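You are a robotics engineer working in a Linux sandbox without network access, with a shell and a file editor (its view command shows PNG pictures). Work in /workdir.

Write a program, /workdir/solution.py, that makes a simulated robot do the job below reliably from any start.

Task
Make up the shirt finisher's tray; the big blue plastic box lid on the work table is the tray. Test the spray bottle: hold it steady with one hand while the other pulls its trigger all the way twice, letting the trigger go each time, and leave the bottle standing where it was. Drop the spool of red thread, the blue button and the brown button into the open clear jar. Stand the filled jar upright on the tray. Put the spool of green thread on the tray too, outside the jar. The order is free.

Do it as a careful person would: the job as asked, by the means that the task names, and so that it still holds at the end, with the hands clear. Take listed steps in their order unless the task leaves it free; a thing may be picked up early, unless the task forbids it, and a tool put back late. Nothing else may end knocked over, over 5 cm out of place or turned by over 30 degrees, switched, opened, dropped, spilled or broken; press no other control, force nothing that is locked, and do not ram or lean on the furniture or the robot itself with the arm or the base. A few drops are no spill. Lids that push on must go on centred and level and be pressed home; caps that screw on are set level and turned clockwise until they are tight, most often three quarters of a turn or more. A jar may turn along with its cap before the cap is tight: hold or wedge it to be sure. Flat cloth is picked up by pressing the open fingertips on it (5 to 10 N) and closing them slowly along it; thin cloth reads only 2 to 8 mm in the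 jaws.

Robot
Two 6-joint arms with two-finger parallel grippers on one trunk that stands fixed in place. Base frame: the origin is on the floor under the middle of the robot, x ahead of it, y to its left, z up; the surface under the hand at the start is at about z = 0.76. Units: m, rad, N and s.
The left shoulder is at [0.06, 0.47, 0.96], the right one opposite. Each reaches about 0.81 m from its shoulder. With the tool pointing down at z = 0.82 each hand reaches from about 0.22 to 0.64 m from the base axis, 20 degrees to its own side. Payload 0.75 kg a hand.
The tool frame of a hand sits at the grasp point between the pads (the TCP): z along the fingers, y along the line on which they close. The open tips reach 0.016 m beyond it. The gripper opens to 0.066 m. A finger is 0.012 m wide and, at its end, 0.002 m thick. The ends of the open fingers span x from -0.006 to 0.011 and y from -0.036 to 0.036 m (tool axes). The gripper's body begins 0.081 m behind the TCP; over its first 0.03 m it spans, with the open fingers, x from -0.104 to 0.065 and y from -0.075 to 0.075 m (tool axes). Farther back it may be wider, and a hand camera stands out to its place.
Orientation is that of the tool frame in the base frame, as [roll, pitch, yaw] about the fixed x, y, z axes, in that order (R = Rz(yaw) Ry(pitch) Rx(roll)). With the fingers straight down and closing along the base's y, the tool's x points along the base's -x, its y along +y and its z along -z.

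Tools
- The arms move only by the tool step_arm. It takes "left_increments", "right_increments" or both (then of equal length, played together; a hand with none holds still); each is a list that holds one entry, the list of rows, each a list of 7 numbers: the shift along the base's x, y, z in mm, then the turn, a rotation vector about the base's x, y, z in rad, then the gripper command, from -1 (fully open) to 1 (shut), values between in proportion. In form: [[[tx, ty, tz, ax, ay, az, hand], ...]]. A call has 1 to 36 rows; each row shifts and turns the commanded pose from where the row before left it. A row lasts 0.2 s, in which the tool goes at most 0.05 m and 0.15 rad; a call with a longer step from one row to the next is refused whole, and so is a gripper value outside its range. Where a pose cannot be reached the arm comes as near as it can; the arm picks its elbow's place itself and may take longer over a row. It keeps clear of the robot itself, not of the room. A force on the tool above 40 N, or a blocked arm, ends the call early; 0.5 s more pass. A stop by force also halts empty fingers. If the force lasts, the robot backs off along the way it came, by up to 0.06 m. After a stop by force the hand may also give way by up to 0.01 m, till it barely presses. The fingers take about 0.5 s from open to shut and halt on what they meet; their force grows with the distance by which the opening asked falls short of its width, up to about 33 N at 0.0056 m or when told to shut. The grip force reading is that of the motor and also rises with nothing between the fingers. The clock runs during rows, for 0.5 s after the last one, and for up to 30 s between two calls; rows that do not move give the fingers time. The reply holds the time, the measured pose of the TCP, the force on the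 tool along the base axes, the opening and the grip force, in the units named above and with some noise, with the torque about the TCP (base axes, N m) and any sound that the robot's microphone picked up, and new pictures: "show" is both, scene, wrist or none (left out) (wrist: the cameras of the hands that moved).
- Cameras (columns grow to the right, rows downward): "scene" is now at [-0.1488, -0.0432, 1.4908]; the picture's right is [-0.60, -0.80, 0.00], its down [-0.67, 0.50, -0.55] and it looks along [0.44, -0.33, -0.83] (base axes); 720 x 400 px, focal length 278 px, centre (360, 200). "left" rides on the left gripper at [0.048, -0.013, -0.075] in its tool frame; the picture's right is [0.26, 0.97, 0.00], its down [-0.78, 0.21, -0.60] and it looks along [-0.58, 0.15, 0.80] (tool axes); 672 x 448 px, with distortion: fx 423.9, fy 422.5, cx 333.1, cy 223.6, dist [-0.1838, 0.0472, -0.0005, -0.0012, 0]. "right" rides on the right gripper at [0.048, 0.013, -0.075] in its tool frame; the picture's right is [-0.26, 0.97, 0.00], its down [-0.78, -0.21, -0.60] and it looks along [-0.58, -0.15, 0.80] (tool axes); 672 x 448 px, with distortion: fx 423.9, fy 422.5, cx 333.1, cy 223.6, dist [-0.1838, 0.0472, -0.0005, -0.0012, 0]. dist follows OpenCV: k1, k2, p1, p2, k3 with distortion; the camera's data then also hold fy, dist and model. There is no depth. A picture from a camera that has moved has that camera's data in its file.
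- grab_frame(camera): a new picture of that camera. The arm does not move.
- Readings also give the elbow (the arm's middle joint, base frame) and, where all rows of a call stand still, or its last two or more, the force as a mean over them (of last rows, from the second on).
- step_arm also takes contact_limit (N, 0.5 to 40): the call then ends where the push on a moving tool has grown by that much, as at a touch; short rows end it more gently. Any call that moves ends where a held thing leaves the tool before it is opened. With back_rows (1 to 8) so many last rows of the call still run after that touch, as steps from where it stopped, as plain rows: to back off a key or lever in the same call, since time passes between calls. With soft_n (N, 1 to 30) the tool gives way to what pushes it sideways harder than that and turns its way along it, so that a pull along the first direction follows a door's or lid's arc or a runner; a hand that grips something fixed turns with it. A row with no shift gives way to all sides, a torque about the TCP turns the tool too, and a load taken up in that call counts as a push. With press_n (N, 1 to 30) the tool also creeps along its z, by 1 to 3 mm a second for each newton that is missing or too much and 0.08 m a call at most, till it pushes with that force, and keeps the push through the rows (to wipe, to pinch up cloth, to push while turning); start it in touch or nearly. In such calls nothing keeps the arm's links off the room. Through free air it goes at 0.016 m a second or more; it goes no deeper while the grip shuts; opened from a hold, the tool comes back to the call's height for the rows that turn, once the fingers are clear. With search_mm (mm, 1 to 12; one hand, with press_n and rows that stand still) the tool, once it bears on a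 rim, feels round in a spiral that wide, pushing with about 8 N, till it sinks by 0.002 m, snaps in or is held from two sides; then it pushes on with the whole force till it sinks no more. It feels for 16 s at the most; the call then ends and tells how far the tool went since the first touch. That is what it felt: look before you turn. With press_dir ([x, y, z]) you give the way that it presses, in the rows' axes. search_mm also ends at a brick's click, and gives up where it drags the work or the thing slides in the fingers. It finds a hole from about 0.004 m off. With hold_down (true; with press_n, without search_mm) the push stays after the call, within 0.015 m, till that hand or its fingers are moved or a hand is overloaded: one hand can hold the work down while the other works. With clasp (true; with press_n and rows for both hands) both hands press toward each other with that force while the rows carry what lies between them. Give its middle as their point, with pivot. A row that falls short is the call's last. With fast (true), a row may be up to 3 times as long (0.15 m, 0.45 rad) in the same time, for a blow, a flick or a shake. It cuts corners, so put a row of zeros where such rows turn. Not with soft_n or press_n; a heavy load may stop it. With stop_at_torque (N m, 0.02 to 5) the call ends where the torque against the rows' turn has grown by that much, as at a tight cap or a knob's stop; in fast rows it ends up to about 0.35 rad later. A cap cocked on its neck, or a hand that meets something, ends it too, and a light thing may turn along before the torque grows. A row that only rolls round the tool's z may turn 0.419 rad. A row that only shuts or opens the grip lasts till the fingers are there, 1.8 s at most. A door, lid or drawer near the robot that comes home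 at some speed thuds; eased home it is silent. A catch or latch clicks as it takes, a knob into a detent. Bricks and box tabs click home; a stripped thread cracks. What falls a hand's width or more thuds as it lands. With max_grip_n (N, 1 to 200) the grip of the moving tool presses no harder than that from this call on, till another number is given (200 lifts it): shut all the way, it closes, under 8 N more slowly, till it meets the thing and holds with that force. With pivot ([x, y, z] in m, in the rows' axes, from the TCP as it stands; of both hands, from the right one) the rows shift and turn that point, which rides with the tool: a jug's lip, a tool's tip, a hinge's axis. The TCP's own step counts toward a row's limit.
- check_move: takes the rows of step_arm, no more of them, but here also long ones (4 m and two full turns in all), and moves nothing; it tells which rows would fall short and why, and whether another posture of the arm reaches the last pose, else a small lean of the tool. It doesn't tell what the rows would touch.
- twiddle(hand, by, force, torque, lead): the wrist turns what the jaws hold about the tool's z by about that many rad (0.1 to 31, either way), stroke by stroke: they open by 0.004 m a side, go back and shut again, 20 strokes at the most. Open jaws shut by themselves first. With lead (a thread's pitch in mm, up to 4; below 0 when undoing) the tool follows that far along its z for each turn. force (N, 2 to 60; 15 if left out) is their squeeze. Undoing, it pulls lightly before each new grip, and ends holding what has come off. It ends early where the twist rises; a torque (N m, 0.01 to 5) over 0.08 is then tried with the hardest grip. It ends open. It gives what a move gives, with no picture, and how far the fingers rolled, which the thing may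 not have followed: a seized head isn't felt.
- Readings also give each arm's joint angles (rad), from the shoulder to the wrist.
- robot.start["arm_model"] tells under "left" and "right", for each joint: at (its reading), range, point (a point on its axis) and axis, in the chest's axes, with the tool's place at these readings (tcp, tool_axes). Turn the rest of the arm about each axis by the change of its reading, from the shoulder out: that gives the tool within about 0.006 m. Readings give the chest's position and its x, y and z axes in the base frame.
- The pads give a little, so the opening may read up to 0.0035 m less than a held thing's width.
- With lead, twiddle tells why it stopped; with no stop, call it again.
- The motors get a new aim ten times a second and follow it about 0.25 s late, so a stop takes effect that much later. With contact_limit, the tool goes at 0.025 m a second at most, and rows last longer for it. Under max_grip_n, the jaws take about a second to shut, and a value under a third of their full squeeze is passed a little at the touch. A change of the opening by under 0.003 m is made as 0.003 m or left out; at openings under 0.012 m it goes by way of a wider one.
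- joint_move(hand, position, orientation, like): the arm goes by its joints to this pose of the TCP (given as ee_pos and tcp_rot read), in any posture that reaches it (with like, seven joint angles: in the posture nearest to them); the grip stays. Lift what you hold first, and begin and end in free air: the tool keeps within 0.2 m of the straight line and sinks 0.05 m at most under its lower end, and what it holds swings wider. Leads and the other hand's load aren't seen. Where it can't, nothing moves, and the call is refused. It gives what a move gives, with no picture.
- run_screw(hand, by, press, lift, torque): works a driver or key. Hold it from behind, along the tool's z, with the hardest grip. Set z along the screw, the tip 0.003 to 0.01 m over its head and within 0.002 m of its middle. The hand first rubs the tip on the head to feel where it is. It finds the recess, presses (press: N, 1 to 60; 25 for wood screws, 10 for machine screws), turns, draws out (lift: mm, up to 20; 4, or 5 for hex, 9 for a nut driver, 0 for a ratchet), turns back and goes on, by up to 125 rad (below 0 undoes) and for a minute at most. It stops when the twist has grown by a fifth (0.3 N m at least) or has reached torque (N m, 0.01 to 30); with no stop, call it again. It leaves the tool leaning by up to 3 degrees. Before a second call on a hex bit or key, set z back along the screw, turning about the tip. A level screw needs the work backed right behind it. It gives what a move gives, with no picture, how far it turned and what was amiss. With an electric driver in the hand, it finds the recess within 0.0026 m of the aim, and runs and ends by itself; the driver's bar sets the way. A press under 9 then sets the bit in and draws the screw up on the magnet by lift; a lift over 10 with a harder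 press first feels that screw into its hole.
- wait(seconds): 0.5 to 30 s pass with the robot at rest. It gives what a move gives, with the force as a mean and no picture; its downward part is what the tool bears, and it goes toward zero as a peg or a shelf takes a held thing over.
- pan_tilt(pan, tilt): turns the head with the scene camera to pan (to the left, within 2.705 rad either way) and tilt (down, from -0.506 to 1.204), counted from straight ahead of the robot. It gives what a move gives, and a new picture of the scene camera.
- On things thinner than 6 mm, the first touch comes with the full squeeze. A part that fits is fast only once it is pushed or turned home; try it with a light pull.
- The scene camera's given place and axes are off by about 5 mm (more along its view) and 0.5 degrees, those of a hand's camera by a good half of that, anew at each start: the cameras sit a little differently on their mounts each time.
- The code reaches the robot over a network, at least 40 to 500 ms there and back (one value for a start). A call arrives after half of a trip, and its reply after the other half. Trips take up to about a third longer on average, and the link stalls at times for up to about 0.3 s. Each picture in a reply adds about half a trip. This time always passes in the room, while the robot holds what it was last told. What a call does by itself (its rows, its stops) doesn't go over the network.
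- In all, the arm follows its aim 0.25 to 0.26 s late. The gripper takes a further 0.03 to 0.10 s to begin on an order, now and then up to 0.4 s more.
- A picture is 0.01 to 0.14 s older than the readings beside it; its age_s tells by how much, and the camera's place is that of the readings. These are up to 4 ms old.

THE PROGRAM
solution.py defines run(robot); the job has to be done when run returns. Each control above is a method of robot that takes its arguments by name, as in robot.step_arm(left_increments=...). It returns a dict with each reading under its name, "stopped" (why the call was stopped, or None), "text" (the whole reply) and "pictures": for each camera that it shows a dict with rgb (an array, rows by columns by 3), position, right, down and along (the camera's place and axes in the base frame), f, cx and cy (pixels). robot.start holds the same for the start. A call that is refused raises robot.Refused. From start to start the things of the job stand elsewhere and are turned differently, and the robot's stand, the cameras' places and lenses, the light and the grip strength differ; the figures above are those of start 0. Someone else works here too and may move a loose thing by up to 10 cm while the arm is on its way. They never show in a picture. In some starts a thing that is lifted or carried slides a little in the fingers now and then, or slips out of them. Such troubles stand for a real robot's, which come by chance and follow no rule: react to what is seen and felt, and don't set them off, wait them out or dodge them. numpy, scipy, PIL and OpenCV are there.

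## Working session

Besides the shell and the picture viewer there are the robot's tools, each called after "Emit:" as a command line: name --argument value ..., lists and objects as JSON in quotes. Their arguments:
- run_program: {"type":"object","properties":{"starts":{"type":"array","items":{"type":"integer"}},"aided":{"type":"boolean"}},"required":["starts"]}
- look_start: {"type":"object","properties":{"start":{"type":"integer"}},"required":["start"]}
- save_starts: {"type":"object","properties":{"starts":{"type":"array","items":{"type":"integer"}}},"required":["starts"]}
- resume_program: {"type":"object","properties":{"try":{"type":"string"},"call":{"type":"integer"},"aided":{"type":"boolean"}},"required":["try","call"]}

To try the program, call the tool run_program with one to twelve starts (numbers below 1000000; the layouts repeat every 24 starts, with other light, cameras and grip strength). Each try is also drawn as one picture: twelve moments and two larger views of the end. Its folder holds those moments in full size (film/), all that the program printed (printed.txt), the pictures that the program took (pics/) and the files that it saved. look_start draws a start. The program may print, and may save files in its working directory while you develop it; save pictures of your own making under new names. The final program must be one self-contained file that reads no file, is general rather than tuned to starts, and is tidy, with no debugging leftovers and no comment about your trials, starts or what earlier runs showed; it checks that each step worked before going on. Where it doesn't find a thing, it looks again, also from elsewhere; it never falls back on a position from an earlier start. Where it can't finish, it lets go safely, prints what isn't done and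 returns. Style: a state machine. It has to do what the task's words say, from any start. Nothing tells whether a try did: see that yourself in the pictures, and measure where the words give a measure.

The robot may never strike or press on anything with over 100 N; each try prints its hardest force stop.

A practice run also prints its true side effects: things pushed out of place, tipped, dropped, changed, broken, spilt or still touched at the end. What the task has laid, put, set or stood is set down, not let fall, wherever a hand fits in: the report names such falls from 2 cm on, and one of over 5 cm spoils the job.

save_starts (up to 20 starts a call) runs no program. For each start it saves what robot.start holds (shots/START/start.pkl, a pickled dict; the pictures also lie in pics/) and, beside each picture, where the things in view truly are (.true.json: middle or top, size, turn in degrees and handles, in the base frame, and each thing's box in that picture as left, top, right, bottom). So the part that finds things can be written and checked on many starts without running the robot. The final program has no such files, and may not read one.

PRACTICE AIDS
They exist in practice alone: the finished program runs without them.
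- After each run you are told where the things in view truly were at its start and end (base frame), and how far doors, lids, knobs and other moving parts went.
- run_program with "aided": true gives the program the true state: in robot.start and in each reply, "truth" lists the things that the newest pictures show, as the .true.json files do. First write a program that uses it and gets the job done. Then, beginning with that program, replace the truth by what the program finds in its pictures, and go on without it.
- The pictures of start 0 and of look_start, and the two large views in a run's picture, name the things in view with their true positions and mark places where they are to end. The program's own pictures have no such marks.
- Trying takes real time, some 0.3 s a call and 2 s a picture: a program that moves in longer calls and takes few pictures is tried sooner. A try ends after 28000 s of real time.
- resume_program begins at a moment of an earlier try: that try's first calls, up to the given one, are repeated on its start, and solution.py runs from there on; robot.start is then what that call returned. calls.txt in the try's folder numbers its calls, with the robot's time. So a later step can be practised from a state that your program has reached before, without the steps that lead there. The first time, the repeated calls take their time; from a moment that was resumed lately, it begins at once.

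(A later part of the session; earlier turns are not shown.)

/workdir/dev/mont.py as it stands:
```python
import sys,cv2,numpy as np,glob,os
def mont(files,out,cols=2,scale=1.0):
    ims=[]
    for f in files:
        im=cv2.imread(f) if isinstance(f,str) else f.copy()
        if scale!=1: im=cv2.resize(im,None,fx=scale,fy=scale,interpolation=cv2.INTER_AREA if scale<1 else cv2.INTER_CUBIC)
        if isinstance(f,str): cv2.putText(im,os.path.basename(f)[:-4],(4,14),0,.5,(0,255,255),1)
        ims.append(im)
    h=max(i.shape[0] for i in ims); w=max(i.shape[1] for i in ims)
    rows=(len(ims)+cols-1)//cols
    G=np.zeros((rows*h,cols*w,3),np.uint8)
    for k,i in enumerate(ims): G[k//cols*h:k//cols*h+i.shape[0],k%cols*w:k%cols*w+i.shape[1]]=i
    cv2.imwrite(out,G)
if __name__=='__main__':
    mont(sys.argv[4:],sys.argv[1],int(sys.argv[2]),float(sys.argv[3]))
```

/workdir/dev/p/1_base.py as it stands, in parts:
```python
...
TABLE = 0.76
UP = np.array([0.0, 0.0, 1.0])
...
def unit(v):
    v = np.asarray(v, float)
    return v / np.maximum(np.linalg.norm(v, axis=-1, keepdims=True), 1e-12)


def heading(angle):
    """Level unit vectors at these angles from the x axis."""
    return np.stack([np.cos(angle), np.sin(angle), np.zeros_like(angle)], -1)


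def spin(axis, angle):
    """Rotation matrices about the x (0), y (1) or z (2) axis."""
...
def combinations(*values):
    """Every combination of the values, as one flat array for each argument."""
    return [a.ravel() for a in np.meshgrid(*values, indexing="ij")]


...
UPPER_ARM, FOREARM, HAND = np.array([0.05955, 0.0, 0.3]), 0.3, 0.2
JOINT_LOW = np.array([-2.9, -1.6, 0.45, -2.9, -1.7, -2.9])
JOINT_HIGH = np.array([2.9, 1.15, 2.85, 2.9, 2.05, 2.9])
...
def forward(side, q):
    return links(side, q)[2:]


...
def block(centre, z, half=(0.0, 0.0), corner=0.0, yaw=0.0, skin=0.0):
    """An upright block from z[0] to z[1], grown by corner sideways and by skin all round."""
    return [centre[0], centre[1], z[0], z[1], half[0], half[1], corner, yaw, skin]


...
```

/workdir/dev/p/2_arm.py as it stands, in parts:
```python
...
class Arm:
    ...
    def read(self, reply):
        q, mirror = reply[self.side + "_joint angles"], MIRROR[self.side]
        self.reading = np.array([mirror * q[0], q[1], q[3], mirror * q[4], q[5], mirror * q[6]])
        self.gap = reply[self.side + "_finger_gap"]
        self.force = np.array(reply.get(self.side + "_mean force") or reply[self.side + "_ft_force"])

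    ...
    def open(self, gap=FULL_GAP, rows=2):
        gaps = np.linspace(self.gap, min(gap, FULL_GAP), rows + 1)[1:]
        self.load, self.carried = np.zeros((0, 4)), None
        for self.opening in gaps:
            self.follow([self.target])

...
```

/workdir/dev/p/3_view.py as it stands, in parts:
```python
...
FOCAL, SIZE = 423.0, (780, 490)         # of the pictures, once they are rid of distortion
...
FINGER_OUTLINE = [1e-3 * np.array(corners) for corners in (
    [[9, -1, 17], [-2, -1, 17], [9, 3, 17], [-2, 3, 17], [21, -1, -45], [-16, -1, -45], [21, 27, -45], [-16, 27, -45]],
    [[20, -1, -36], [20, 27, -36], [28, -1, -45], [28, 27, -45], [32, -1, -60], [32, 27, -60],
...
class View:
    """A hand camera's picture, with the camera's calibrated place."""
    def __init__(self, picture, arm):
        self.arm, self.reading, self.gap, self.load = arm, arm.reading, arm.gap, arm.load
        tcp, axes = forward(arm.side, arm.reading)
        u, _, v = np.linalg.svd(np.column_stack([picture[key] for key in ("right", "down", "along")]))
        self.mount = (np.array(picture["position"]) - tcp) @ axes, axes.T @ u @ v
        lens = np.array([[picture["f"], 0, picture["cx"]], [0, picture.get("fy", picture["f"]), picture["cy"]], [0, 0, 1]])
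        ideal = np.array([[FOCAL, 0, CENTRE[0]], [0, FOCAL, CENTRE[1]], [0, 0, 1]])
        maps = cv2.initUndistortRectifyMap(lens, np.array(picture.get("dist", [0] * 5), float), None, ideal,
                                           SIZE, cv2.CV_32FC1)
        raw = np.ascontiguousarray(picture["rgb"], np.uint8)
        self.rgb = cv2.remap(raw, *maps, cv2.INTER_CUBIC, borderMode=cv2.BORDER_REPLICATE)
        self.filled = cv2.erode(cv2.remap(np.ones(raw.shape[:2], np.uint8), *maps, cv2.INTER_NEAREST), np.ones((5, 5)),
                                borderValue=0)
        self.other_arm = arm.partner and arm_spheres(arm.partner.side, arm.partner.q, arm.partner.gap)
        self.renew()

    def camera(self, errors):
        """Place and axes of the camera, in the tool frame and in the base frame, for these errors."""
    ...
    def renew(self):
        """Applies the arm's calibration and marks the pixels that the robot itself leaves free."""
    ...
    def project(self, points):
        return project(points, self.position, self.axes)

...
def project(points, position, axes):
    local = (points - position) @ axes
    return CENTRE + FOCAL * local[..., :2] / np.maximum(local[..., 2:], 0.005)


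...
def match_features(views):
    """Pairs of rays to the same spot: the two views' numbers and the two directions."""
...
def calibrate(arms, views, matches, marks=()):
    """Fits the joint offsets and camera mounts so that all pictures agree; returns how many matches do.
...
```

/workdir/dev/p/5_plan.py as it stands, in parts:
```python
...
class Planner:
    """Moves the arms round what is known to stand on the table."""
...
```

```bash
cd /workdir/dev && cat > lib.py <<'E'
import pickle,sys,glob,json,os,time
for _f in sorted(glob.glob('/workdir/dev/p/*.py')): exec(compile(open(_f).read(),_f,'exec'))
np.set_printoptions(precision=4, suppress=True, linewidth=170)
from mont import mont
def load(run,pics=True):
    L,X=pickle.load(open(f'/workdir/runs/{run}/log.pkl','rb'))
    if pics:
      for n,k,r in L:
        for p in r.get('pictures',{}).values():
            if p.get('rgb') is None: p['rgb']=cv2.imdecode(p['png'],1)[...,::-1].copy()
    return L,X
E
cat > t13.py <<'E'
from lib import *
L,X=load('007_start7',0)
for n,k,r in L[-3:]: print(n,r.get('text','')[:900],'\n')
for x in X[-3:]: print(x[1],x[2],x[3].round(2),x[4].round(2))
E=[]
for run in ('007_start0','007_start1','007_start7','007_start19'):
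    L,X=load(run,0)
    for x in X:
        if L[x[1]+1][0]=='grab_frame' if x[1]+1<len(L) else 0:
            d=(forward(x[2],x[4])[0]-forward(x[2],x[3])[0])*1000
            E.append(np.r_[(x[4]-x[3])*1000,d,x[5]]); 
            if run in('007_start0',): print(x[2][0],x[3].round(2),((x[4]-x[3])*1000).round(0),d.round(1),x[5].round(1))
E=np.array(E); print(np.median(E,0)[:9],np.median(np.abs(E),0)[:9]); print([np.median(E[:,j]*E[:,9+j]).round(1) for j in range(6)])
E
python3 t13.py; ls -la ../runs/007_start0
```

```text
grab_frame taken 

step_arm t: 146.2
left_ee_pos: [0.3779, 0.0379, 1.1123]
left_tcp_rot: [2.932, -0.058, 0.265]
left_ft_force: [0.9, -4.2, 4.4]
left_moment: [0.15, 0.22, -0.03]
left_finger_gap: 0.0661
left_grasp_force: 0.0
left_joint angles: [0.927, 0.675, 0.0, 0.372, 0.026, 1.88, -1.944]
left_elbow: [0.1999, 0.283, 1.1571]
right_ee_pos: [0.2982, -0.4954, 1.1379]
right_tcp_rot: [3.135, 0.299, 3.037]
right_ft_force: [-7.0, 0.6, -9.6]
right_moment: [0.01, -0.24, 0.06]
right_finger_gap: 0.0661
right_grasp_force: 0.1
right_joint angles: [-0.115, -0.555, 0.0, 1.847, 0.009, 1.552, -0.01]
right_elbow: [-0.0468, -0.458, 1.246]
left joints allow a turn about the tool's z of: [1.047, -4.887]
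chest position: [-0.0001, -0.0, 0.9601]
chest axes: [[1.0, 0.0, 0.0], [0.0, 1.0, 0.0], [0.0, 0.0, 1.0]]
head pan, tilt: [-0.206, 0.812] 

step_arm t: 149.0
left_ee_pos: [0.3973, 0.0635, 1.1153]
left_tcp_rot: [2.998, -0.115, -0.119]
left_ft_force: [-12.0, 12.6, -8.6]
left_moment: [-0.18, -0.19, 0.09]
left_finger_gap: 0.0661
left_grasp_force: 0.1
left_joint angles: [0.869, 0.695, 0.0, 0.316, 0.028, 1.948, -2.388]
left_elbow: [0.214, 0.288, 1.1521]
right_ee_pos: [0.2982, -0.4954, 1.1379]
right_tcp_rot: [3.135, 0.299, 3.037]
right_ft_force: [-6.8, -0.3, -9.2]
right_moment: [0.01, -0.22, 0.04]
right_finger_gap: 0.0661
right_grasp_force: 0.1
right_joint angles: [-0.115, -0.555, 0.0, 1.847, 0.009, 1.552, -0.01]
right_elbow: [-0.0468, -0.458, 1.246]
left joints allow a turn about the tool's z of: [0.524, -5.411]
chest position: [-0.0001, -0.0, 0.9601]
chest axes: [[1.0, 0.0, 0.0], [0.0, 1.0, 0.0], [0.0, 0.0, 1.0]]
head pan, tilt: [-0.206, 0.812] 

33 left [-0.4   0.56  0.82 -0.55  1.4  -2.75] [-0.4   0.57  0.78 -0.53  1.42 -2.77]
36 left [-1.31  0.59  0.65  0.02  1.46 -0.85] [-1.31  0.59  0.65  0.02  1.46 -0.86]
39 left [-0.87  0.62  0.48 -0.03  1.85  2.39] [-0.87  0.7   0.32 -0.03  1.95  2.39]
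r [ 0.65  0.    1.56 -0.27  1.69  2.74] [  2.   4. -13.  -4.  14.  -2.] [0.1 0.2 2.7] [ 1.  1. -1. -1.  1.  1.]
r [ 0.88 -0.63  2.3   0.42  0.6   2.06] [  2.  10. -11. -14.  16.  16.] [ 0.5  0.7 -1.1] [ 1. -1.  1.  1. -1. -1.]
r [ 1.65 -0.81  2.41 -0.83  1.22 -1.18] [-14.  -2.  -7.  15.  -0. -20.] [ 0.9 -1.1  1.1] [ 1.  1.  1. -1.  1. -1.]
r [ 1.14  0.37  1.22 -0.85  1.74 -2.32] [ -2.   4. -19.   4.  16.  -9.] [-0.3 -0.3  3.1] [-1.  1. -1.  1.  1. -1.]
r [ 0.07  0.64  0.56  0.41  2.03 -1.97] [ -2.  19. -46.   7.  31.  14.] [-0.2 -0.8  3.6] [-1.  1. -1.  1.  1.  1.]
r [0.43 0.65 0.53 0.31 2.04 2.64] [ -0.  18. -51.  -6.  31.   5.] [ 0.8 -1.7  4.2] [ 1.  1. -1. -1.  1.  1.]
r [-0.7   0.16  1.54  0.69  2.02  0.64] [-2.  3. -7. -2.  1.  7.] [ 0.4 -1.7  0.4] [-1. -1.  1.  1. -1. -1.]
r [-1.04 -0.96  2.32  0.86  1.85  1.6 ] [  3.   8. -19. -12.   6.  11.] [-0.7 -2.   2.8] [-1. -1.  1.  1. -1.  1.]
r [ 0.08 -0.6   2.11  0.39  1.35 -2.57] [ -7.   5. -16.  -2.  20.  -7.] [-0.1 -1.8  3.2] [ 1.  1. -1. -1. -1. -1.]
l [-0.42  0.14  1.52 -0.86  1.54 -0.43] [ -3.  -9.   2.   8.  -5. -11.] [-0.8  0.4  1.7] [-1.  1. -1. -1. -1. -1.]
l [-0.4   0.56  0.81 -0.56  1.4  -2.74] [ -1.  12. -33.  16.  18. -13.] [2.1 1.3 2.3] [ 1.  1. -1.  1. -1. -1.]
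l [-1.31  0.59  0.65  0.02  1.47 -0.85] [ -2.   8. -19.   6.  11.  -5.] [ 0.2 -0.5  1.6] [-1.  1. -1.  1.  1.  1.]
l [-0.87  0.62  0.49 -0.03  1.84  2.4 ] [  3.  45. -99. -11.  59.  -3.] [ 0.  -0.8  4. ] [ 1.  1. -1. -1.  1.  1.]
l [-1.27  0.32  1.2   0.7   1.5   2.32] [  3.  14. -19.  -8.  10.   5.] [ 1.  -1.8 -2. ] [-1. -1.  1.  1. -1. -1.]
l [-0.93 -0.08  1.74 -0.23  0.73  2.78] [  2.  14. -17.  -4.  21.   4.] [ 0.9 -1.7 -1.8] [ 1. -1.  1. -1. -1.  1.]
l [-1.09 -0.05  1.69  0.05  0.7  -2.72] [ -2.   6. -16.   2.  18.  -1.] [-0.1 -1.   1.9] [-1.  1. -1.  1. -1. -1.]
[ -0.2932   4.9375 -12.608   -2.1918  10.7042  -0.5004   0.0656  -0.5695   1.6151] [ 2.156   7.1603 12.608   6.7386 11.227   5.524   0.5839  0.9317  1.8937]
[np.float64(1.2), np.float64(2.4), np.float64(5.4), np.float64(3.5), np.float64(2.7), np.float64(2.4)]
total 6644
drwxr-xr-x  4 agent agent    4096 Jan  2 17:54 .
drwxr-xr-x 11 agent agent    4096 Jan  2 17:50 ..
-rw-r--r--  1 agent agent     939 Jan  1  1970 calls.txt
drwxr-xr-x  2 agent agent    4096 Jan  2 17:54 film
-rw-r--r--  1 agent agent 1455015 Jan  1  1970 film.png
-rw-r--r--  1 agent agent 5285281 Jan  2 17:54 log.pkl
drwxr-xr-x  2 agent agent    4096 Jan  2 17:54 pics
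-rw-r--r--  1 agent agent     177 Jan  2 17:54 printed.txt
-rw-r--r--  1 agent agent   31775 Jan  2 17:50 solution.py
```

```bash
cd /workdir/dev && cat >> lib.py <<'E'
class Stub:
    Refused=Exception
    def __init__(s,L): s.start=L[0][2]
def replay(run,upto=None):
    L,X=load(run); P=Planner(Stub(L)); V=[]
    for i,(n,k,r) in enumerate(L[:upto]):
        if 'left_ee_pos' in r:
            for a in P.arms: a.read(r)
        if n=='grab_frame' and k['camera']!='scene':
            a=P.arms[k['camera']=='left']; v=View(r['pictures'][k['camera']],a); v.i=i; V.append(v)
    return P,V,L,X
def truth(s):
    T={}
    for c in ['scene','right','left']:
        for t in json.load(open(f'/workdir/shots/{s%24}/pics/000_{c}.true.json'))['things']: T[(t['name'],tuple(t['centre']))]=t
    return list(T.values())
def shade(v):
    im=v.rgb[...,::-1].copy(); c,_=cv2.findContours(v.free,cv2.RETR_LIST,cv2.CHAIN_APPROX_SIMPLE); cv2.drawContours(im,c,-1,(0,255,0),1); return im
E
cat > t14.py <<'E'
from lib import *
P,V,L,X=replay('007_start19'); m=match_features(V); calibrate(P.arms,V,m)
mont([shade(v) for v in V],'m.png',4,.64)
E
python3 t14.py
```

```text
(no output)
```

View /workdir/dev/m.png

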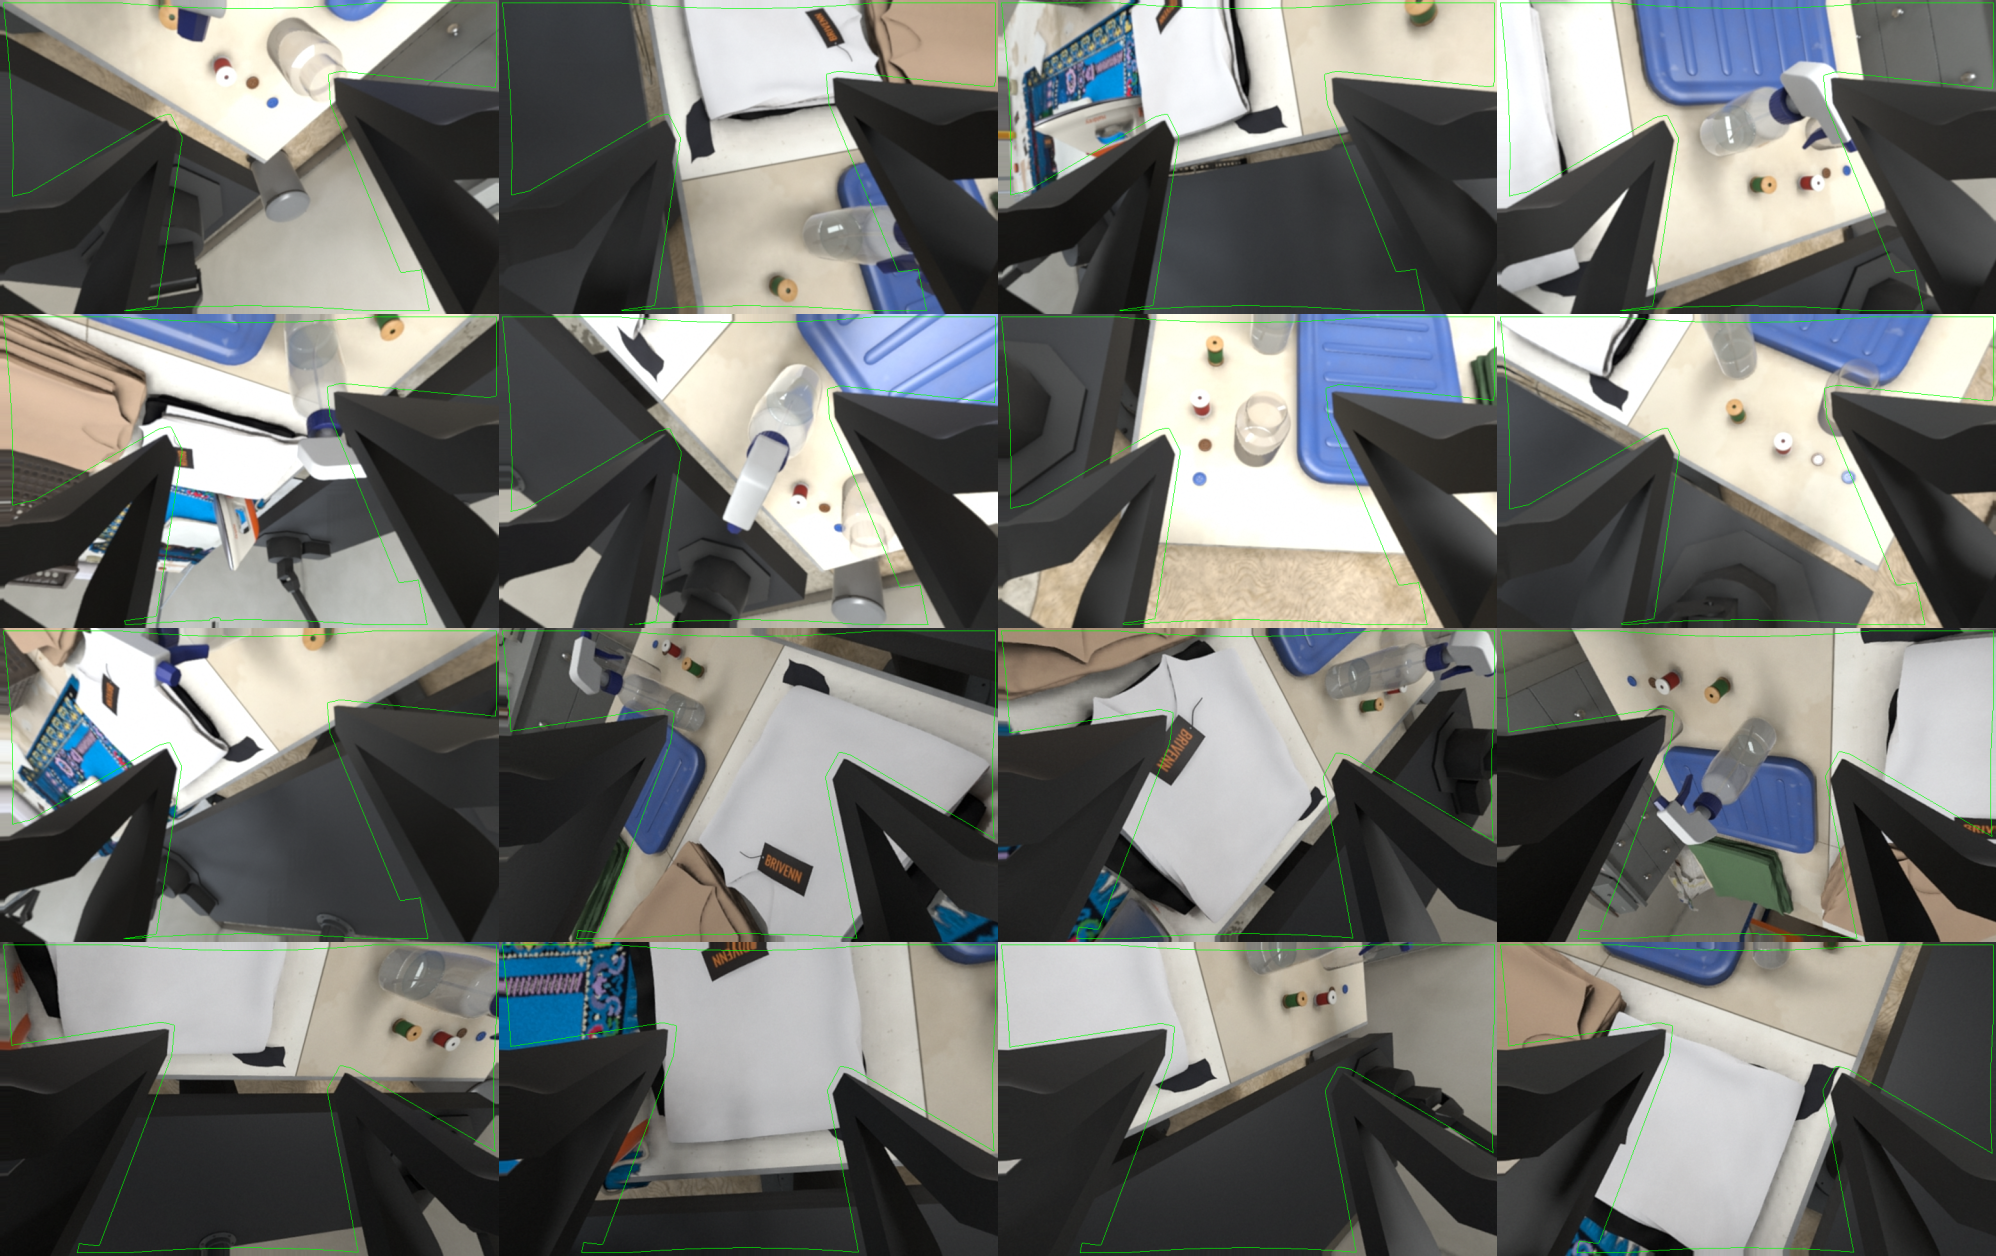

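```bash
cd /workdir/dev/p && cat > 4_things.py <<'E'

# ---------------------------------------------------------------- the things and how they are found

TRAY_HALF, TRAY_CORNER, TRAY_TOP, TRAY_FLOOR = np.array([0.14, 0.18]), 0.05, 0.023, 0.02
SPOOL_HEIGHT, SPOOL_RADIUS, JAR_HEIGHT = 0.043, 0.014, 0.132
TRIGGER_PIVOT, TRIGGER_TRAVEL = np.array([0.035, 0.0, 0.233]), np.radians(20)


def lathe(*rings):
    """Corners of a round part, from (height, radius) pairs in mm."""
    circle = heading(np.linspace(0, 2 * np.pi, 32, endpoint=False))
    return 1e-3 * np.vstack([radius * circle + height * UP for height, radius in rings])


def slab(width, *corners):
    """Corners of a flat part, from its width and its (x, z) outline in mm."""
    return 1e-3 * np.array([[x, y, z] for x, z in corners for y in (-width / 2, width / 2)])


def spool(thread, flange):
    return [(lathe((0, 14), (3, 14)), flange), (lathe((3, 12.5), (40, 12.5)), thread),
            (lathe((40, 14), (43, 14)), flange)]


def tray_outline():
    rim = lathe((10, 1000 * TRAY_CORNER))
    return rim + np.sign(rim + 1e-9) * np.r_[TRAY_HALF - TRAY_CORNER, 0]


# Convex parts of each thing, with their colours. A spray bottle's nozzle points along its x.
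SHAPES = {
    "tray": [(tray_outline(), "blue")],
    "bottle": [(lathe((0, 32), (4, 35), (100, 35), (130, 33), (155, 30), (163, 28), (171, 23), (178, 17)), "clear"),
               (lathe((183, 18), (205, 18)), "navy"),
               (slab(22, (-31, 222), (-28, 245), (0, 251), (47, 251), (47, 228), (-10, 216)), "plain"),
               (slab(16, (47, 233), (60, 233), (60, 249), (47, 249)), "navy"),
               (slab(12, (31, 230), (41, 230), (43, 205), (36, 205)), "navy"),
               (slab(12, (36, 205), (43, 205), (50, 184), (45, 182)), "navy")],
    "jar": [(lathe((0, 31), (4, 35), (96, 35), (103, 30), (106, 23)), "clear"),
            (lathe((4, 35)), "clear"), (lathe((106, 22.5), (132, 23.5)), "clear"), (lathe((132, 21.5)), "clear")],
    "red spool": spool("red", "plain"),
    "green spool": spool("green", "wood"),
    "blue button": [(lathe((0.5, 11), (3.5, 11)), "blue")],
    "brown button": [(lathe((0.5, 11), (3.5, 11)), "brown")],
}
# The colour that gives each thing away, its height and the width of its patch.
TELLTALES = {"tray": ("blue", 0.02, 0.28), "bottle": ("navy", 0.194, 0.034),
             "red spool": ("red", 0.018, 0.022), "green spool": ("green", 0.018, 0.022),
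             "blue button": ("blue", 0.003, 0.02), "brown button": ("brown", 0.003, 0.02)}


class Thing:
    """A thing of the job: place is the spot under its middle, on what it stands on."""

    def __init__(self, name, place, yaw=0.0, lying=False):
        self.name, self.place, self.yaw, self.lying = name, np.array(place, float), yaw, lying
        self.kind = name.split()[-1]
        self.reach = {"tray": 0.18, "bottle": 0.06, "jar": 0.035}.get(self.kind, 0.02)
        self.match = 0.0

    def moved(self, shift=(0, 0, 0), turn=0.0):
        return Thing(self.name, self.place + shift, self.yaw + turn, self.lying)

    def parts(self):
        axes, origin = spin(2, self.yaw), self.place
        if self.lying:
            axes = axes @ spin(1, np.pi / 2)
            origin = origin + SPOOL_RADIUS * UP - SPOOL_HEIGHT / 2 * axes[:, 2]
        return [(origin + corners @ axes.T, colour) for corners, colour in SHAPES[self.name]]

    def blocks(self):
        def part(low, high, radius, half=(0, 0), ahead=0.0):
            return block(self.place + ahead * heading(self.yaw), self.place[2] + np.array([low, high]), half, radius, self.yaw)

        if self.kind == "tray":
            return [part(0, TRAY_TOP, TRAY_CORNER, TRAY_HALF - TRAY_CORNER)]
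        if self.kind == "bottle":
            return [part(0, 0.13, 0.035), part(0.13, 0.168, 0.032), part(0.168, 0.22, 0.02),
                    part(0.216, 0.252, 0.011, (0.036, 0), 0.014), part(0.181, 0.22, 0.007, (0.003, 0), 0.041)]
        if self.kind == "jar":
            return [part(0, 0.103, 0.035), part(0.103, JAR_HEIGHT, 0.0235)]
        if self.kind == "button":
            return [part(0, 0.004, 0.011)]
        if self.lying:
            return [part(0, 2 * SPOOL_RADIUS, 0, (SPOOL_HEIGHT / 2, SPOOL_RADIUS))]
        return [part(0, SPOOL_HEIGHT, SPOOL_RADIUS)]


def ramp(value, low, high):
    return np.clip((value - low) / (high - low), 0, 1)


def colour_map(view, colour):
    """How much each pixel has of this colour, from 0 to 1."""
    if colour not in view.maps:
        red, green, blue = np.moveaxis(np.log(cv2.GaussianBlur(view.rgb, (0, 0), 0.8).astype(np.float32) + 8), 2, 0)
        warm, yellow = red - green, green - blue
        view.maps[colour] = {
            "blue": lambda: ramp(-warm - yellow, 0.2, 0.55) * ramp(-warm, 0.03, 0.15),
            "navy": lambda: ramp(-yellow, 0.2, 0.45) * ramp(-warm / np.maximum(-yellow, 0.1), 0.5, 0.3),
            "red": lambda: ramp(warm, 0.35, 0.7) * ramp(yellow, 0.35, 0.15),
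            "green": lambda: ramp(-warm, 0.03, 0.2) * ramp(yellow, 0.15, 0.4),
            "wood": lambda: ramp(warm, 0.05, 0.15) * ramp(yellow, 0.2, 0.35),
            "brown": lambda: ramp(warm, 0.12, 0.28) * ramp(yellow, 0.05, 0.15) * ramp(green, 5.1, 4.8),
        }[colour]()
    return view.maps[colour]


def slope_map(view, blur):
    """The products xx, xy and yy of the picture's slopes, averaged over the colours."""
    if blur not in view.maps:
        smooth = cv2.GaussianBlur(view.rgb.astype(np.float32), (0, 0), blur)
        x, y = (cv2.Sobel(smooth, cv2.CV_32F, *order, scale=blur / 8) for order in ((1, 0), (0, 1)))
        view.maps[blur] = np.dstack([(x * x).mean(2), (x * y).mean(2), (y * y).mean(2)])
    return view.maps[blur]


def sample(image, pixels):
    pixels = pixels.astype(np.float32)
    return cv2.remap(image, pixels[..., 0], pixels[..., 1], cv2.INTER_LINEAR)


def outline(thing, view, others=(), spacing=4.0):
    """Spots on the edges that the view should show, the edges' outward normals and their parts' colours."""
    parts = [(corners, colour, True) for corners, colour in thing.parts()]
    parts += [(*part, False) for other in others for part in other.parts() if part[1] != "clear"]
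    parts.sort(key=lambda part: np.linalg.norm(part[0].mean(0) - view.position))
    spots, normals, colours, covers = [np.zeros((0, 3))], [np.zeros((0, 2))], [], []
    for corners, colour, wanted in parts:
        if ((corners - view.position) @ view.axes[:, 2]).min() < 0.02:
            continue
        pixels = view.project(corners)
        hull = cv2.convexHull(pixels.astype(np.float32), returnPoints=False).ravel()
        sides = pixels[np.roll(hull, -1)] - pixels[hull]
        outward = unit(sides[:, ::-1] * [1, -1])
        if wanted:
            lengths = np.linalg.norm(sides, axis=1)
            at = np.linspace(0, lengths.sum(), int(np.clip(lengths.sum() / spacing, 8, 120)), endpoint=False)
            side = np.searchsorted(np.cumsum(lengths), at, side="right")
            share = 1 - (np.cumsum(lengths)[side] - at) / lengths[side]
            edge = corners[hull[side]] + share[:, None] * (corners[np.roll(hull, -1)[side]] - corners[hull[side]])
            inner = view.project(edge) - 1.5 * outward[side]
            seen = np.ones(len(edge), bool)
            for cover_normals, cover_levels in covers:
                seen &= (inner @ cover_normals.T > cover_levels).any(1)
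            spots.append(edge[seen])
            normals.append(outward[side][seen])
            colours += [colour] * seen.sum()
        if colour != "clear":
            covers.append((outward, (outward * pixels[hull]).sum(1)))
    return np.vstack(spots), np.vstack(normals), np.array(colours)


def agreement(thing, view, steps, others=(), blur=0.9, spacing=4.0):
    """For each step (x, y, turn) of the thing: how many of its edge spots are in sight, how strong the
    picture's edges are there, and how many of the spots should and do have their part's colour."""
    spots, normals, colours = outline(thing, view, others, spacing)
    sums = np.zeros((4, len(steps)))
    if not len(spots):
        return sums
    arms = spots - thing.place
    moved = spots + np.c_[steps[:, :2], np.zeros(len(steps))][:, None] + steps[:, 2, None, None] * np.cross(UP, arms)
    pixels = view.project(moved)
    free = sample(view.free, pixels)
    xx, xy, yy = np.moveaxis(sample(slope_map(view, blur), pixels), 2, 0)
    across = xx * normals[:, 0] ** 2 + 2 * xy * normals[:, 0] * normals[:, 1] + yy * normals[:, 1] ** 2
    edge = np.sqrt(np.maximum(across, 0)) - np.sqrt(np.maximum(xx + yy - across, 0))
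    sums[0], sums[1] = free.sum(1), (free * np.sign(edge) * np.log1p(np.abs(edge) / 1.5)).sum(1)
    for colour in set(colours) - {"clear", "plain"}:
        some = colours == colour
        sums[2] += free[:, some].sum(1)
        sums[3] += (free[:, some] * sample(colour_map(view, colour), pixels[:, some] - 2.2 * normals[some])).sum(1)
    return sums


def align(thing, views, span, count, others=(), turn=0.0, blur=0.9, spacing=4.0):
    """The thing at the best of count by count places within span (and of some turns within turn)."""
    offsets = np.linspace(-span, span, count)
    steps = np.column_stack(combinations(offsets, offsets, np.linspace(-turn, turn, 7) if turn else [0.0]))
    seen, edges, due, coloured = sum(agreement(thing, view, steps, others, blur, spacing) for view in views)
    edge, colour = edges / (seen + 10), coloured / (due + 5)
    best = np.argmax(edge + colour)
    found = thing.moved(np.r_[steps[best, :2], 0], steps[best, 2])
    found.match, found.edge, found.colour, found.seen = edge[best] + colour[best], edge[best], colour[best], seen[best]
    return found


def refine(thing, views, span, others=()):
    """The thing at its best place near the given one."""
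    pixel = min(np.linalg.norm(view.position - thing.place) for view in views) / FOCAL
    turning = thing.lying or thing.kind in ("bottle", "tray")
    while span > 0.4 * pixel:
        step = max(min(span / 4, 3 * pixel), span / 12)
        turn = span / thing.reach if turning else 0.0
        thing = align(thing, views, span, 2 * int(np.ceil(span / step)) + 1, others, turn, 2.0 if step > 1.5 * pixel else 0.9)
        span = min(span / 2.5, 1.3 * step)
    return thing


def colour_peaks(name, views, low, high, count):
    """The places between low and high where the views best agree on a patch of the thing's colour."""
    colour, height, width = TELLTALES[name]
    cell = min(0.01, width / 8)
    grid = np.stack(np.meshgrid(np.arange(low[0], high[0], cell), np.arange(low[1], high[1], cell), [TABLE + height],
                                indexing="ij"), -1)[:, :, 0]
    total, seen = np.zeros(grid.shape[:2], np.float32), np.zeros(grid.shape[:2], np.float32)
    for view in views:
        pixels = view.project(grid)
        free = sample(view.free, pixels)
        total += free * sample(colour_map(view, colour), pixels)
        seen += free
    mean = total / (seen + 0.5)
    score = cv2.GaussianBlur(mean, (0, 0), 0.3 * width / cell)
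    if name != "tray":
        score -= cv2.GaussianBlur(mean, (0, 0), width / cell)
    peaks = (score == cv2.dilate(score, np.ones((7, 7)))) & (score > 0.03)
    return [np.r_[spot[:2], TABLE] for spot in grid[peaks][np.argsort(-score[peaks])[:count]]]

E
cd .. && python3 - <<'E'
import re
s=open('p/3_view.py').read()
s=s.replace("""[21, -1, -45], [-16, -1, -45], [21, 27, -45], [-16, 27, -45]],""","""[21, -1, -45], [-16, -1, -45], [21, 27, -45], [-16, 27, -45],
     [-22, -1, -70], [-22, 27, -70]],""")
s=s.replace("        self.renew()\n\n    def camera","        self.maps = {}\n        self.renew()\n\n    def camera")
open('p/3_view.py','w').write(s)
s=open('p/1_base.py').read()
s=s.replace("JOINT_LOW = np.array([-2.9, -1.6, 0.45,","JOINT_LOW = np.array([-2.9, -1.6, 0.6,")
open('p/1_base.py','w').write(s)
E
cat >> lib.py <<'E'
def true_things(s):
    T={}
    for t in truth(s):
        p=np.r_[t['centre'][:2],TABLE]
        if t['name']=='spray bottle': T['bottle']=Thing('bottle',p,np.arctan2(-.469,-.883))
        if t['name']=='pin jar': T['jar']=Thing('jar',p)
        if t['name']=='box lid': T['tray']=Thing('tray',p,np.radians(t['yaw']+90))
        if t['name'] in('button','thread spool'): T.setdefault(t['name'],[]).append(p)
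    return T
def true_views(run):
    import geo
    from geo import Cam
    sys.modules['__main__'].Cam=Cam
    C=pickle.load(open(f'/workdir/dev/{run}_true.pkl','rb')); L=pickle.load(open(f'/workdir/runs/{run}/log.pkl','rb')); P=Planner(Stub(L)); V=[]
    for c in C:
        if c.sd[:3].max()>.002: continue
        a=P.arms[c.side=='left']; a.reading=c.q; a.partner=None
        v=View(L[c.i][2]['pictures'][c.side],a); v.position,v.axes=c.p2,c.R2; v.i=c.i; V.append(v)
    return V
def crop(v,t,others=(),size=330,pad=14,draw=True):
    px=v.project(np.vstack([c for c,_ in t.parts()])); c=(px.min(0)+px.max(0))/2; h=(px.max(0)-px.min(0)).max()/2+pad; k=size/2/h
    M=np.array([[k,0,size/2-k*c[0]],[0,k,size/2-k*c[1]]]); im=cv2.warpAffine(v.rgb[...,::-1],M,(size,size),flags=cv2.INTER_CUBIC)
    if draw:
        for p in v.project(outline(t,v,others)[0])@M[:,:2].T+M[:,2]: cv2.circle(im,(int(round(p[0])),int(round(p[1]))),1,(0,255,0),-1)
    return im
def sight(v,t):
    s=agreement(t,v,np.zeros((1,3)))[0,0]; n=len(outline(t,v)[0]); return s/max(n,1)
E
cat > t15.py <<'E'
from lib import *
V=true_views('005_start0'); T=true_things(0)
T['red spool']=Thing('red spool',[.31,-.149,TABLE]); T['green spool']=Thing('green spool',[.341,-.027,TABLE]); T['blue button']=Thing('blue button',[.262,-.234,TABLE])
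ims=[]
for n in ('jar','bottle','red spool'):
    W=[v for v in V if sight(v,T[n])>.9]; print(n,len(W))
    ims+=[crop(v,T[n],size=400) for v in W[::max(1,len(W)//5)][:5]]
mont(ims,'m.png',5)
E
python3 t15.py
```

```text
jar 30
bottle 28
red spool 36
```

View /workdir/dev/m.png

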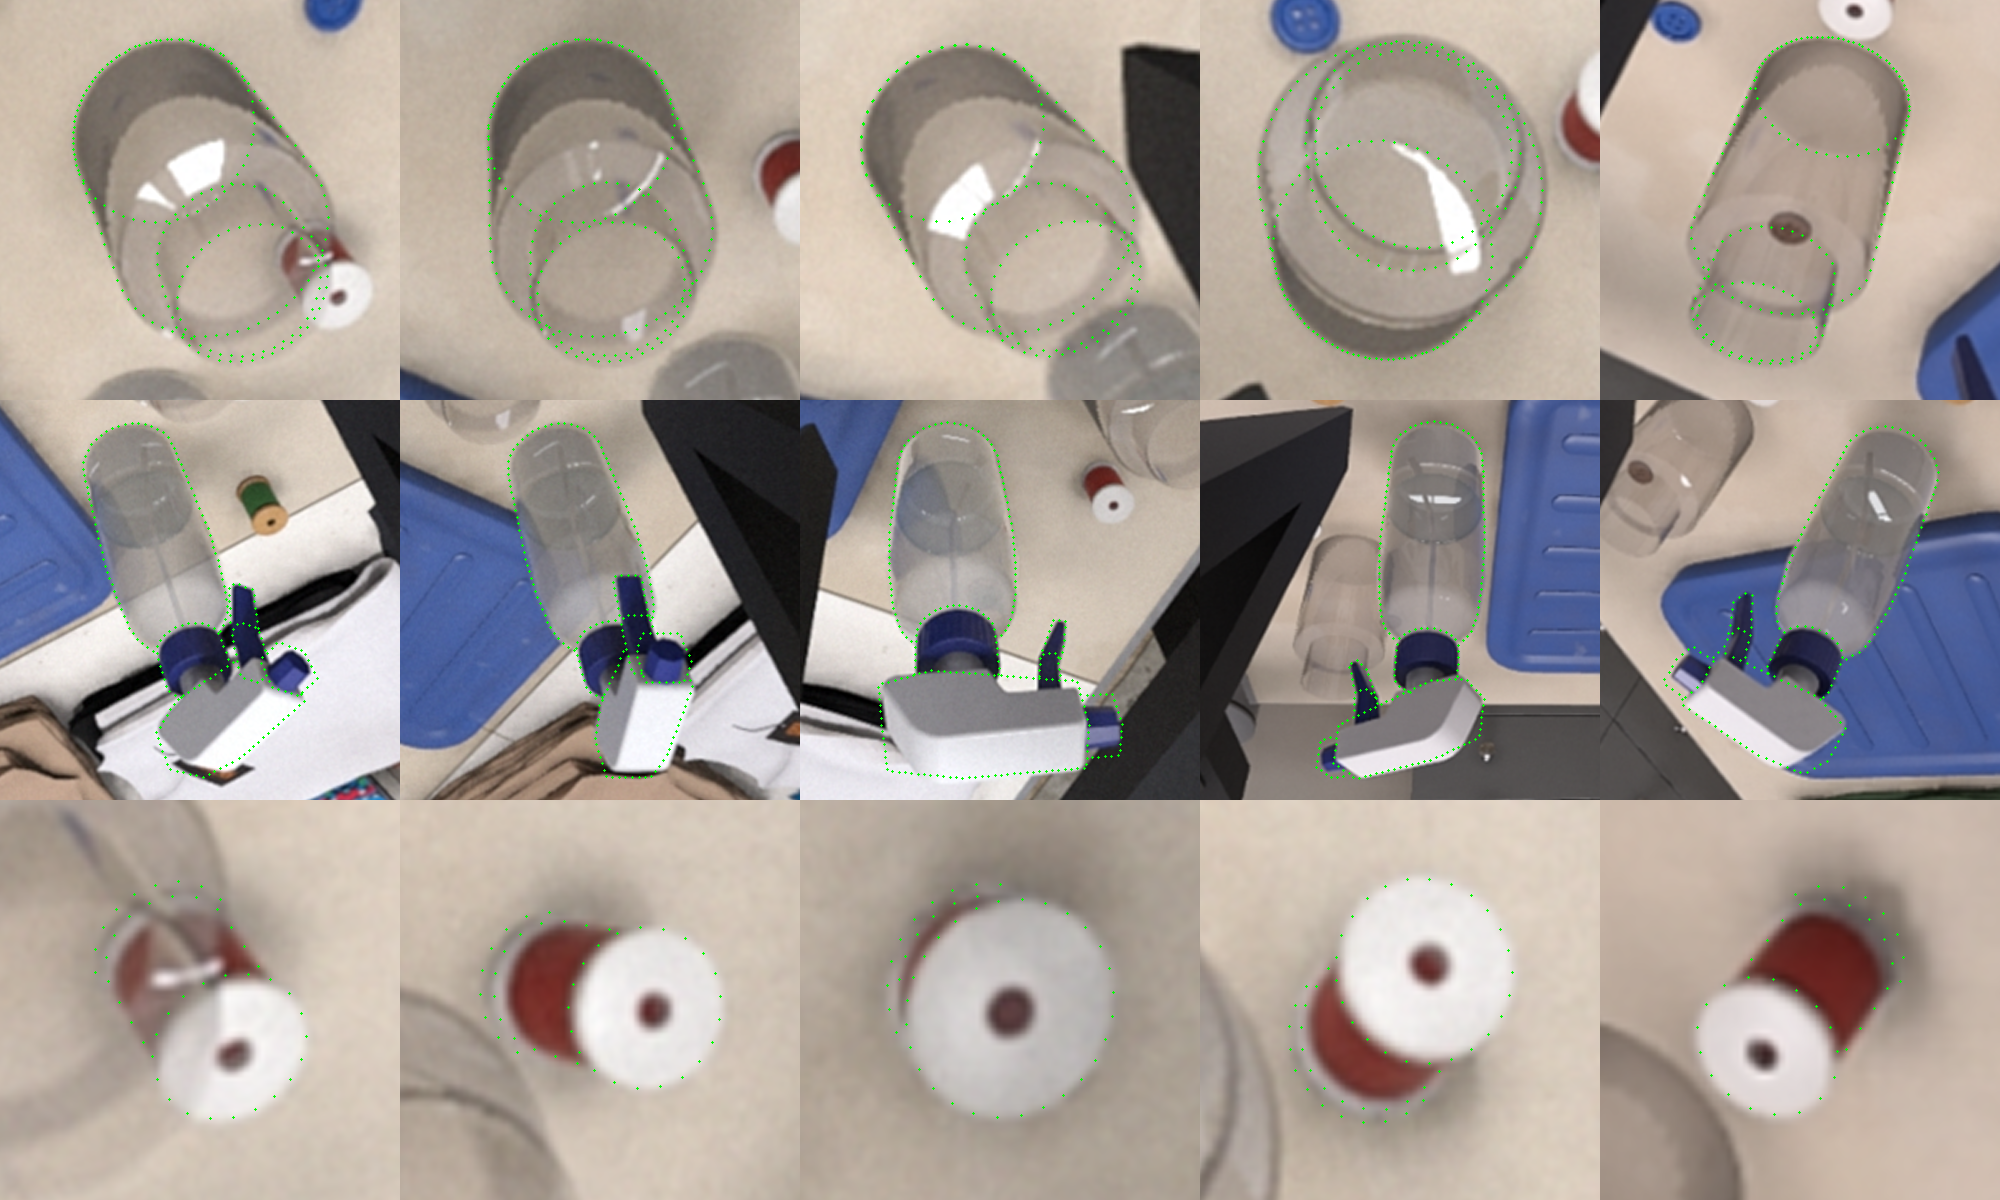

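```bash
cd /workdir/dev && cat > t16.py <<'E'
from lib import *
def barrel(x0,x1,z,r0,r1): 
    p=lathe((x0,r0),(x1,r1)); return np.c_[p[:,2],p[:,1],p[:,0]+z*1e-3]
D=[]
for s,red,green,blue,brown in ((0,(.31,-.149),(.341,-.027),(.262,-.234),(.365,-.313)),(1,(.331,-.127),(.245,-.118),(.271,-.224),(.406,-.345))):
    V=true_views(f'005_start{s}'); T=true_things(s)
    for n,p in (('red spool',red),('green spool',green),('blue button',blue),('brown button',brown)): T[n]=Thing(n,[*p,TABLE])
    if s==1:
        for a,b in (('red spool','green spool'),('blue button','brown button')):
            if refine(T[a],V,.002).colour<.2: T[a].place,T[b].place=T[b].place,T[a].place
    D.append((V,T))
M={
'jar':(lambda p:[(lathe((0,p[0]),(p[1],p[2]),(p[3],p[2]),(p[4],p[5]),(p[6],p[7])),'clear'),(lathe((p[6],p[7]),(p[8],p[9])),'clear'),(lathe((p[8],p[10])),'clear')],[31,4,35,96,103,30,106,22.5,132,23.5,21.5]),
'red spool':(lambda p:[(lathe((0,p[0]),(p[1],p[0])),'plain'),(lathe((p[1],p[2]),(p[3],p[2])),'red'),(lathe((p[3],p[0]),(p[4],p[0])),'plain')],[14,3,12.,40,43]),
'green spool':(lambda p:[(lathe((0,p[0]),(p[1],p[0])),'wood'),(lathe((p[1],p[2]),(p[3],p[2])),'green'),(lathe((p[3],p[0]),(p[4],p[0])),'wood')],[14,3,12.,40,43]),
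'blue button':(lambda p:[(lathe((p[0],p[1]),(p[2],p[1])),'blue')],[.5,11,3.5]),
'brown button':(lambda p:[(lathe((p[0],p[1]),(p[2],p[1])),'brown')],[.5,11,3.5]),
'tray':(lambda p:[(lathe((p[0],p[1]),(p[4],p[1]))+np.sign(lathe((p[0],p[1]),(p[4],p[1]))+1e-9)*[(p[2]-p[1])/1e3,(p[3]-p[1])/1e3,0],'blue')],[1,50,140,180,18]),
'bottle':(lambda p:[(lathe((0,p[0]),(4,p[1]),(100,p[2]),(130,p[3]),(155,p[4]),(163,p[5]),(171,p[6]),(178,17)),'clear'),(lathe((p[7],p[8]),(p[9],p[8])),'navy'),
   (slab(p[10],(p[11],p[12]),(p[13],p[14]),(p[15],p[16]),(p[17],p[16]),(p[17],p[18]),(10,p[18])),'plain'),(slab(p[10],(p[11],p[12]),(p[19],p[20]),(p[21],p[20]),(p[22],p[18])),'plain'),
   (barrel(p[17],p[23],p[24],p[25],p[25]),'navy'),(slab(p[26],(p[27],230),(p[28],230),(p[29],205),(p[30],205)),'navy'),(slab(p[26],(p[30],205),(p[29],205),(p[31],p[32]),(p[33],p[34])),'navy')],
   [32,35,35,33,30,28,23,183,18,205,22,-31,226,-26,245,0,251,47,230,-22,216,12,18,60,241,7.5,12,31,41,43,36,50,184,45,182])}
for n,(f,p) in M.items():
    p=np.array(p,float); W=[([v for v in V if sight(v,T[n])>(.8 if n!='tray' else .5)][:24],T) for V,T in D]
    def S(p):
        SHAPES[n]=f(p); s=sum(agreement(T[n],v,np.zeros((1,3)),spacing=2.) for V,T in W for v in V)[:,0]; return s[1]/s[0]
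    for V,T in W: print(n,'shift',((refine(T[n],V,.003).place-T[n].place)*1000).round(1)[:2],end=' ')
    s0=b=S(p)
    for step in (1.5,.7,.3) if n!='tray' else (4,2,1,.5):
        for rep in range(2 if n!='bottle' else 1):
            for i in range(len(p)):
                for sg in (1,-1):
                    for _ in range(3):
                        q=p.copy(); q[i]+=sg*step; s=S(q)
                        if s>b+2e-4: b,p=s,q
                        else: break
    print(round(s0,2),round(b,2),p.round(1).tolist()); S(p)
V,T=D[1]; ims=[]
for n in ('jar','bottle','green spool'):
    W=[v for v in V if sight(v,T[n])>.9]
    ims+=[crop(v,T[n],size=400) for v in W[::max(1,len(W)//5)][:5]]
mont(ims,'m.png',5)
E
time python3 t16.py
```

```text
jar shift [0. 0.] jar shift [-0.2  0. ] 1.18 1.42 [31.0, 6.3, 35.0, 101.7, 103.0, 30.0, 104.2, 22.5, 134.5, 24.2, 24.0]
red spool shift [-0.5  0.8] red spool shift [-0.2  0.8] 1.6 1.77 [12.8, 1.7, 12.0, 38.7, 46.2]
green spool shift [0.2 0.2] green spool shift [-0.2  0.2] 1.77 1.88 [14.0, 8.9, 12.7, 43.3, 43.3]
blue button shift [0.  0.2] blue button shift [0.  0.2] 2.51 2.57 [3.5, 11.0, 3.5]
brown button shift [0. 0.] brown button shift [0.2 0. ] 2.4 2.47 [3.8, 11.0, 3.5]
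tray shift [-1.5  0. ] tray shift [-2.5 -0.8] 1.61 2.27 [1.5, 51.0, 140.0, 180.0, 24.0]
bottle shift [0.2 1.3] bottle shift [0.  0.5] 1.29 1.67 [32.7, 32.0, 33.6, 34.5, 30.0, 28.4, 21.5, 185.6, 18.0, 203.8, 23.8, -29.9, 221.9, -21.2, 242.7, -7.5, 251.8, 45.8, 233.0, -23.4, 217.8, 12.3, 18.0, 58.9, 241.7, 7.2, 10.5, 31.0, 41.0, 42.2, 36.0, 49.7, 184.0, 46.8, 182.0]
real	0m38.034s
user	0m37.410s
sys	0m2.013s
```

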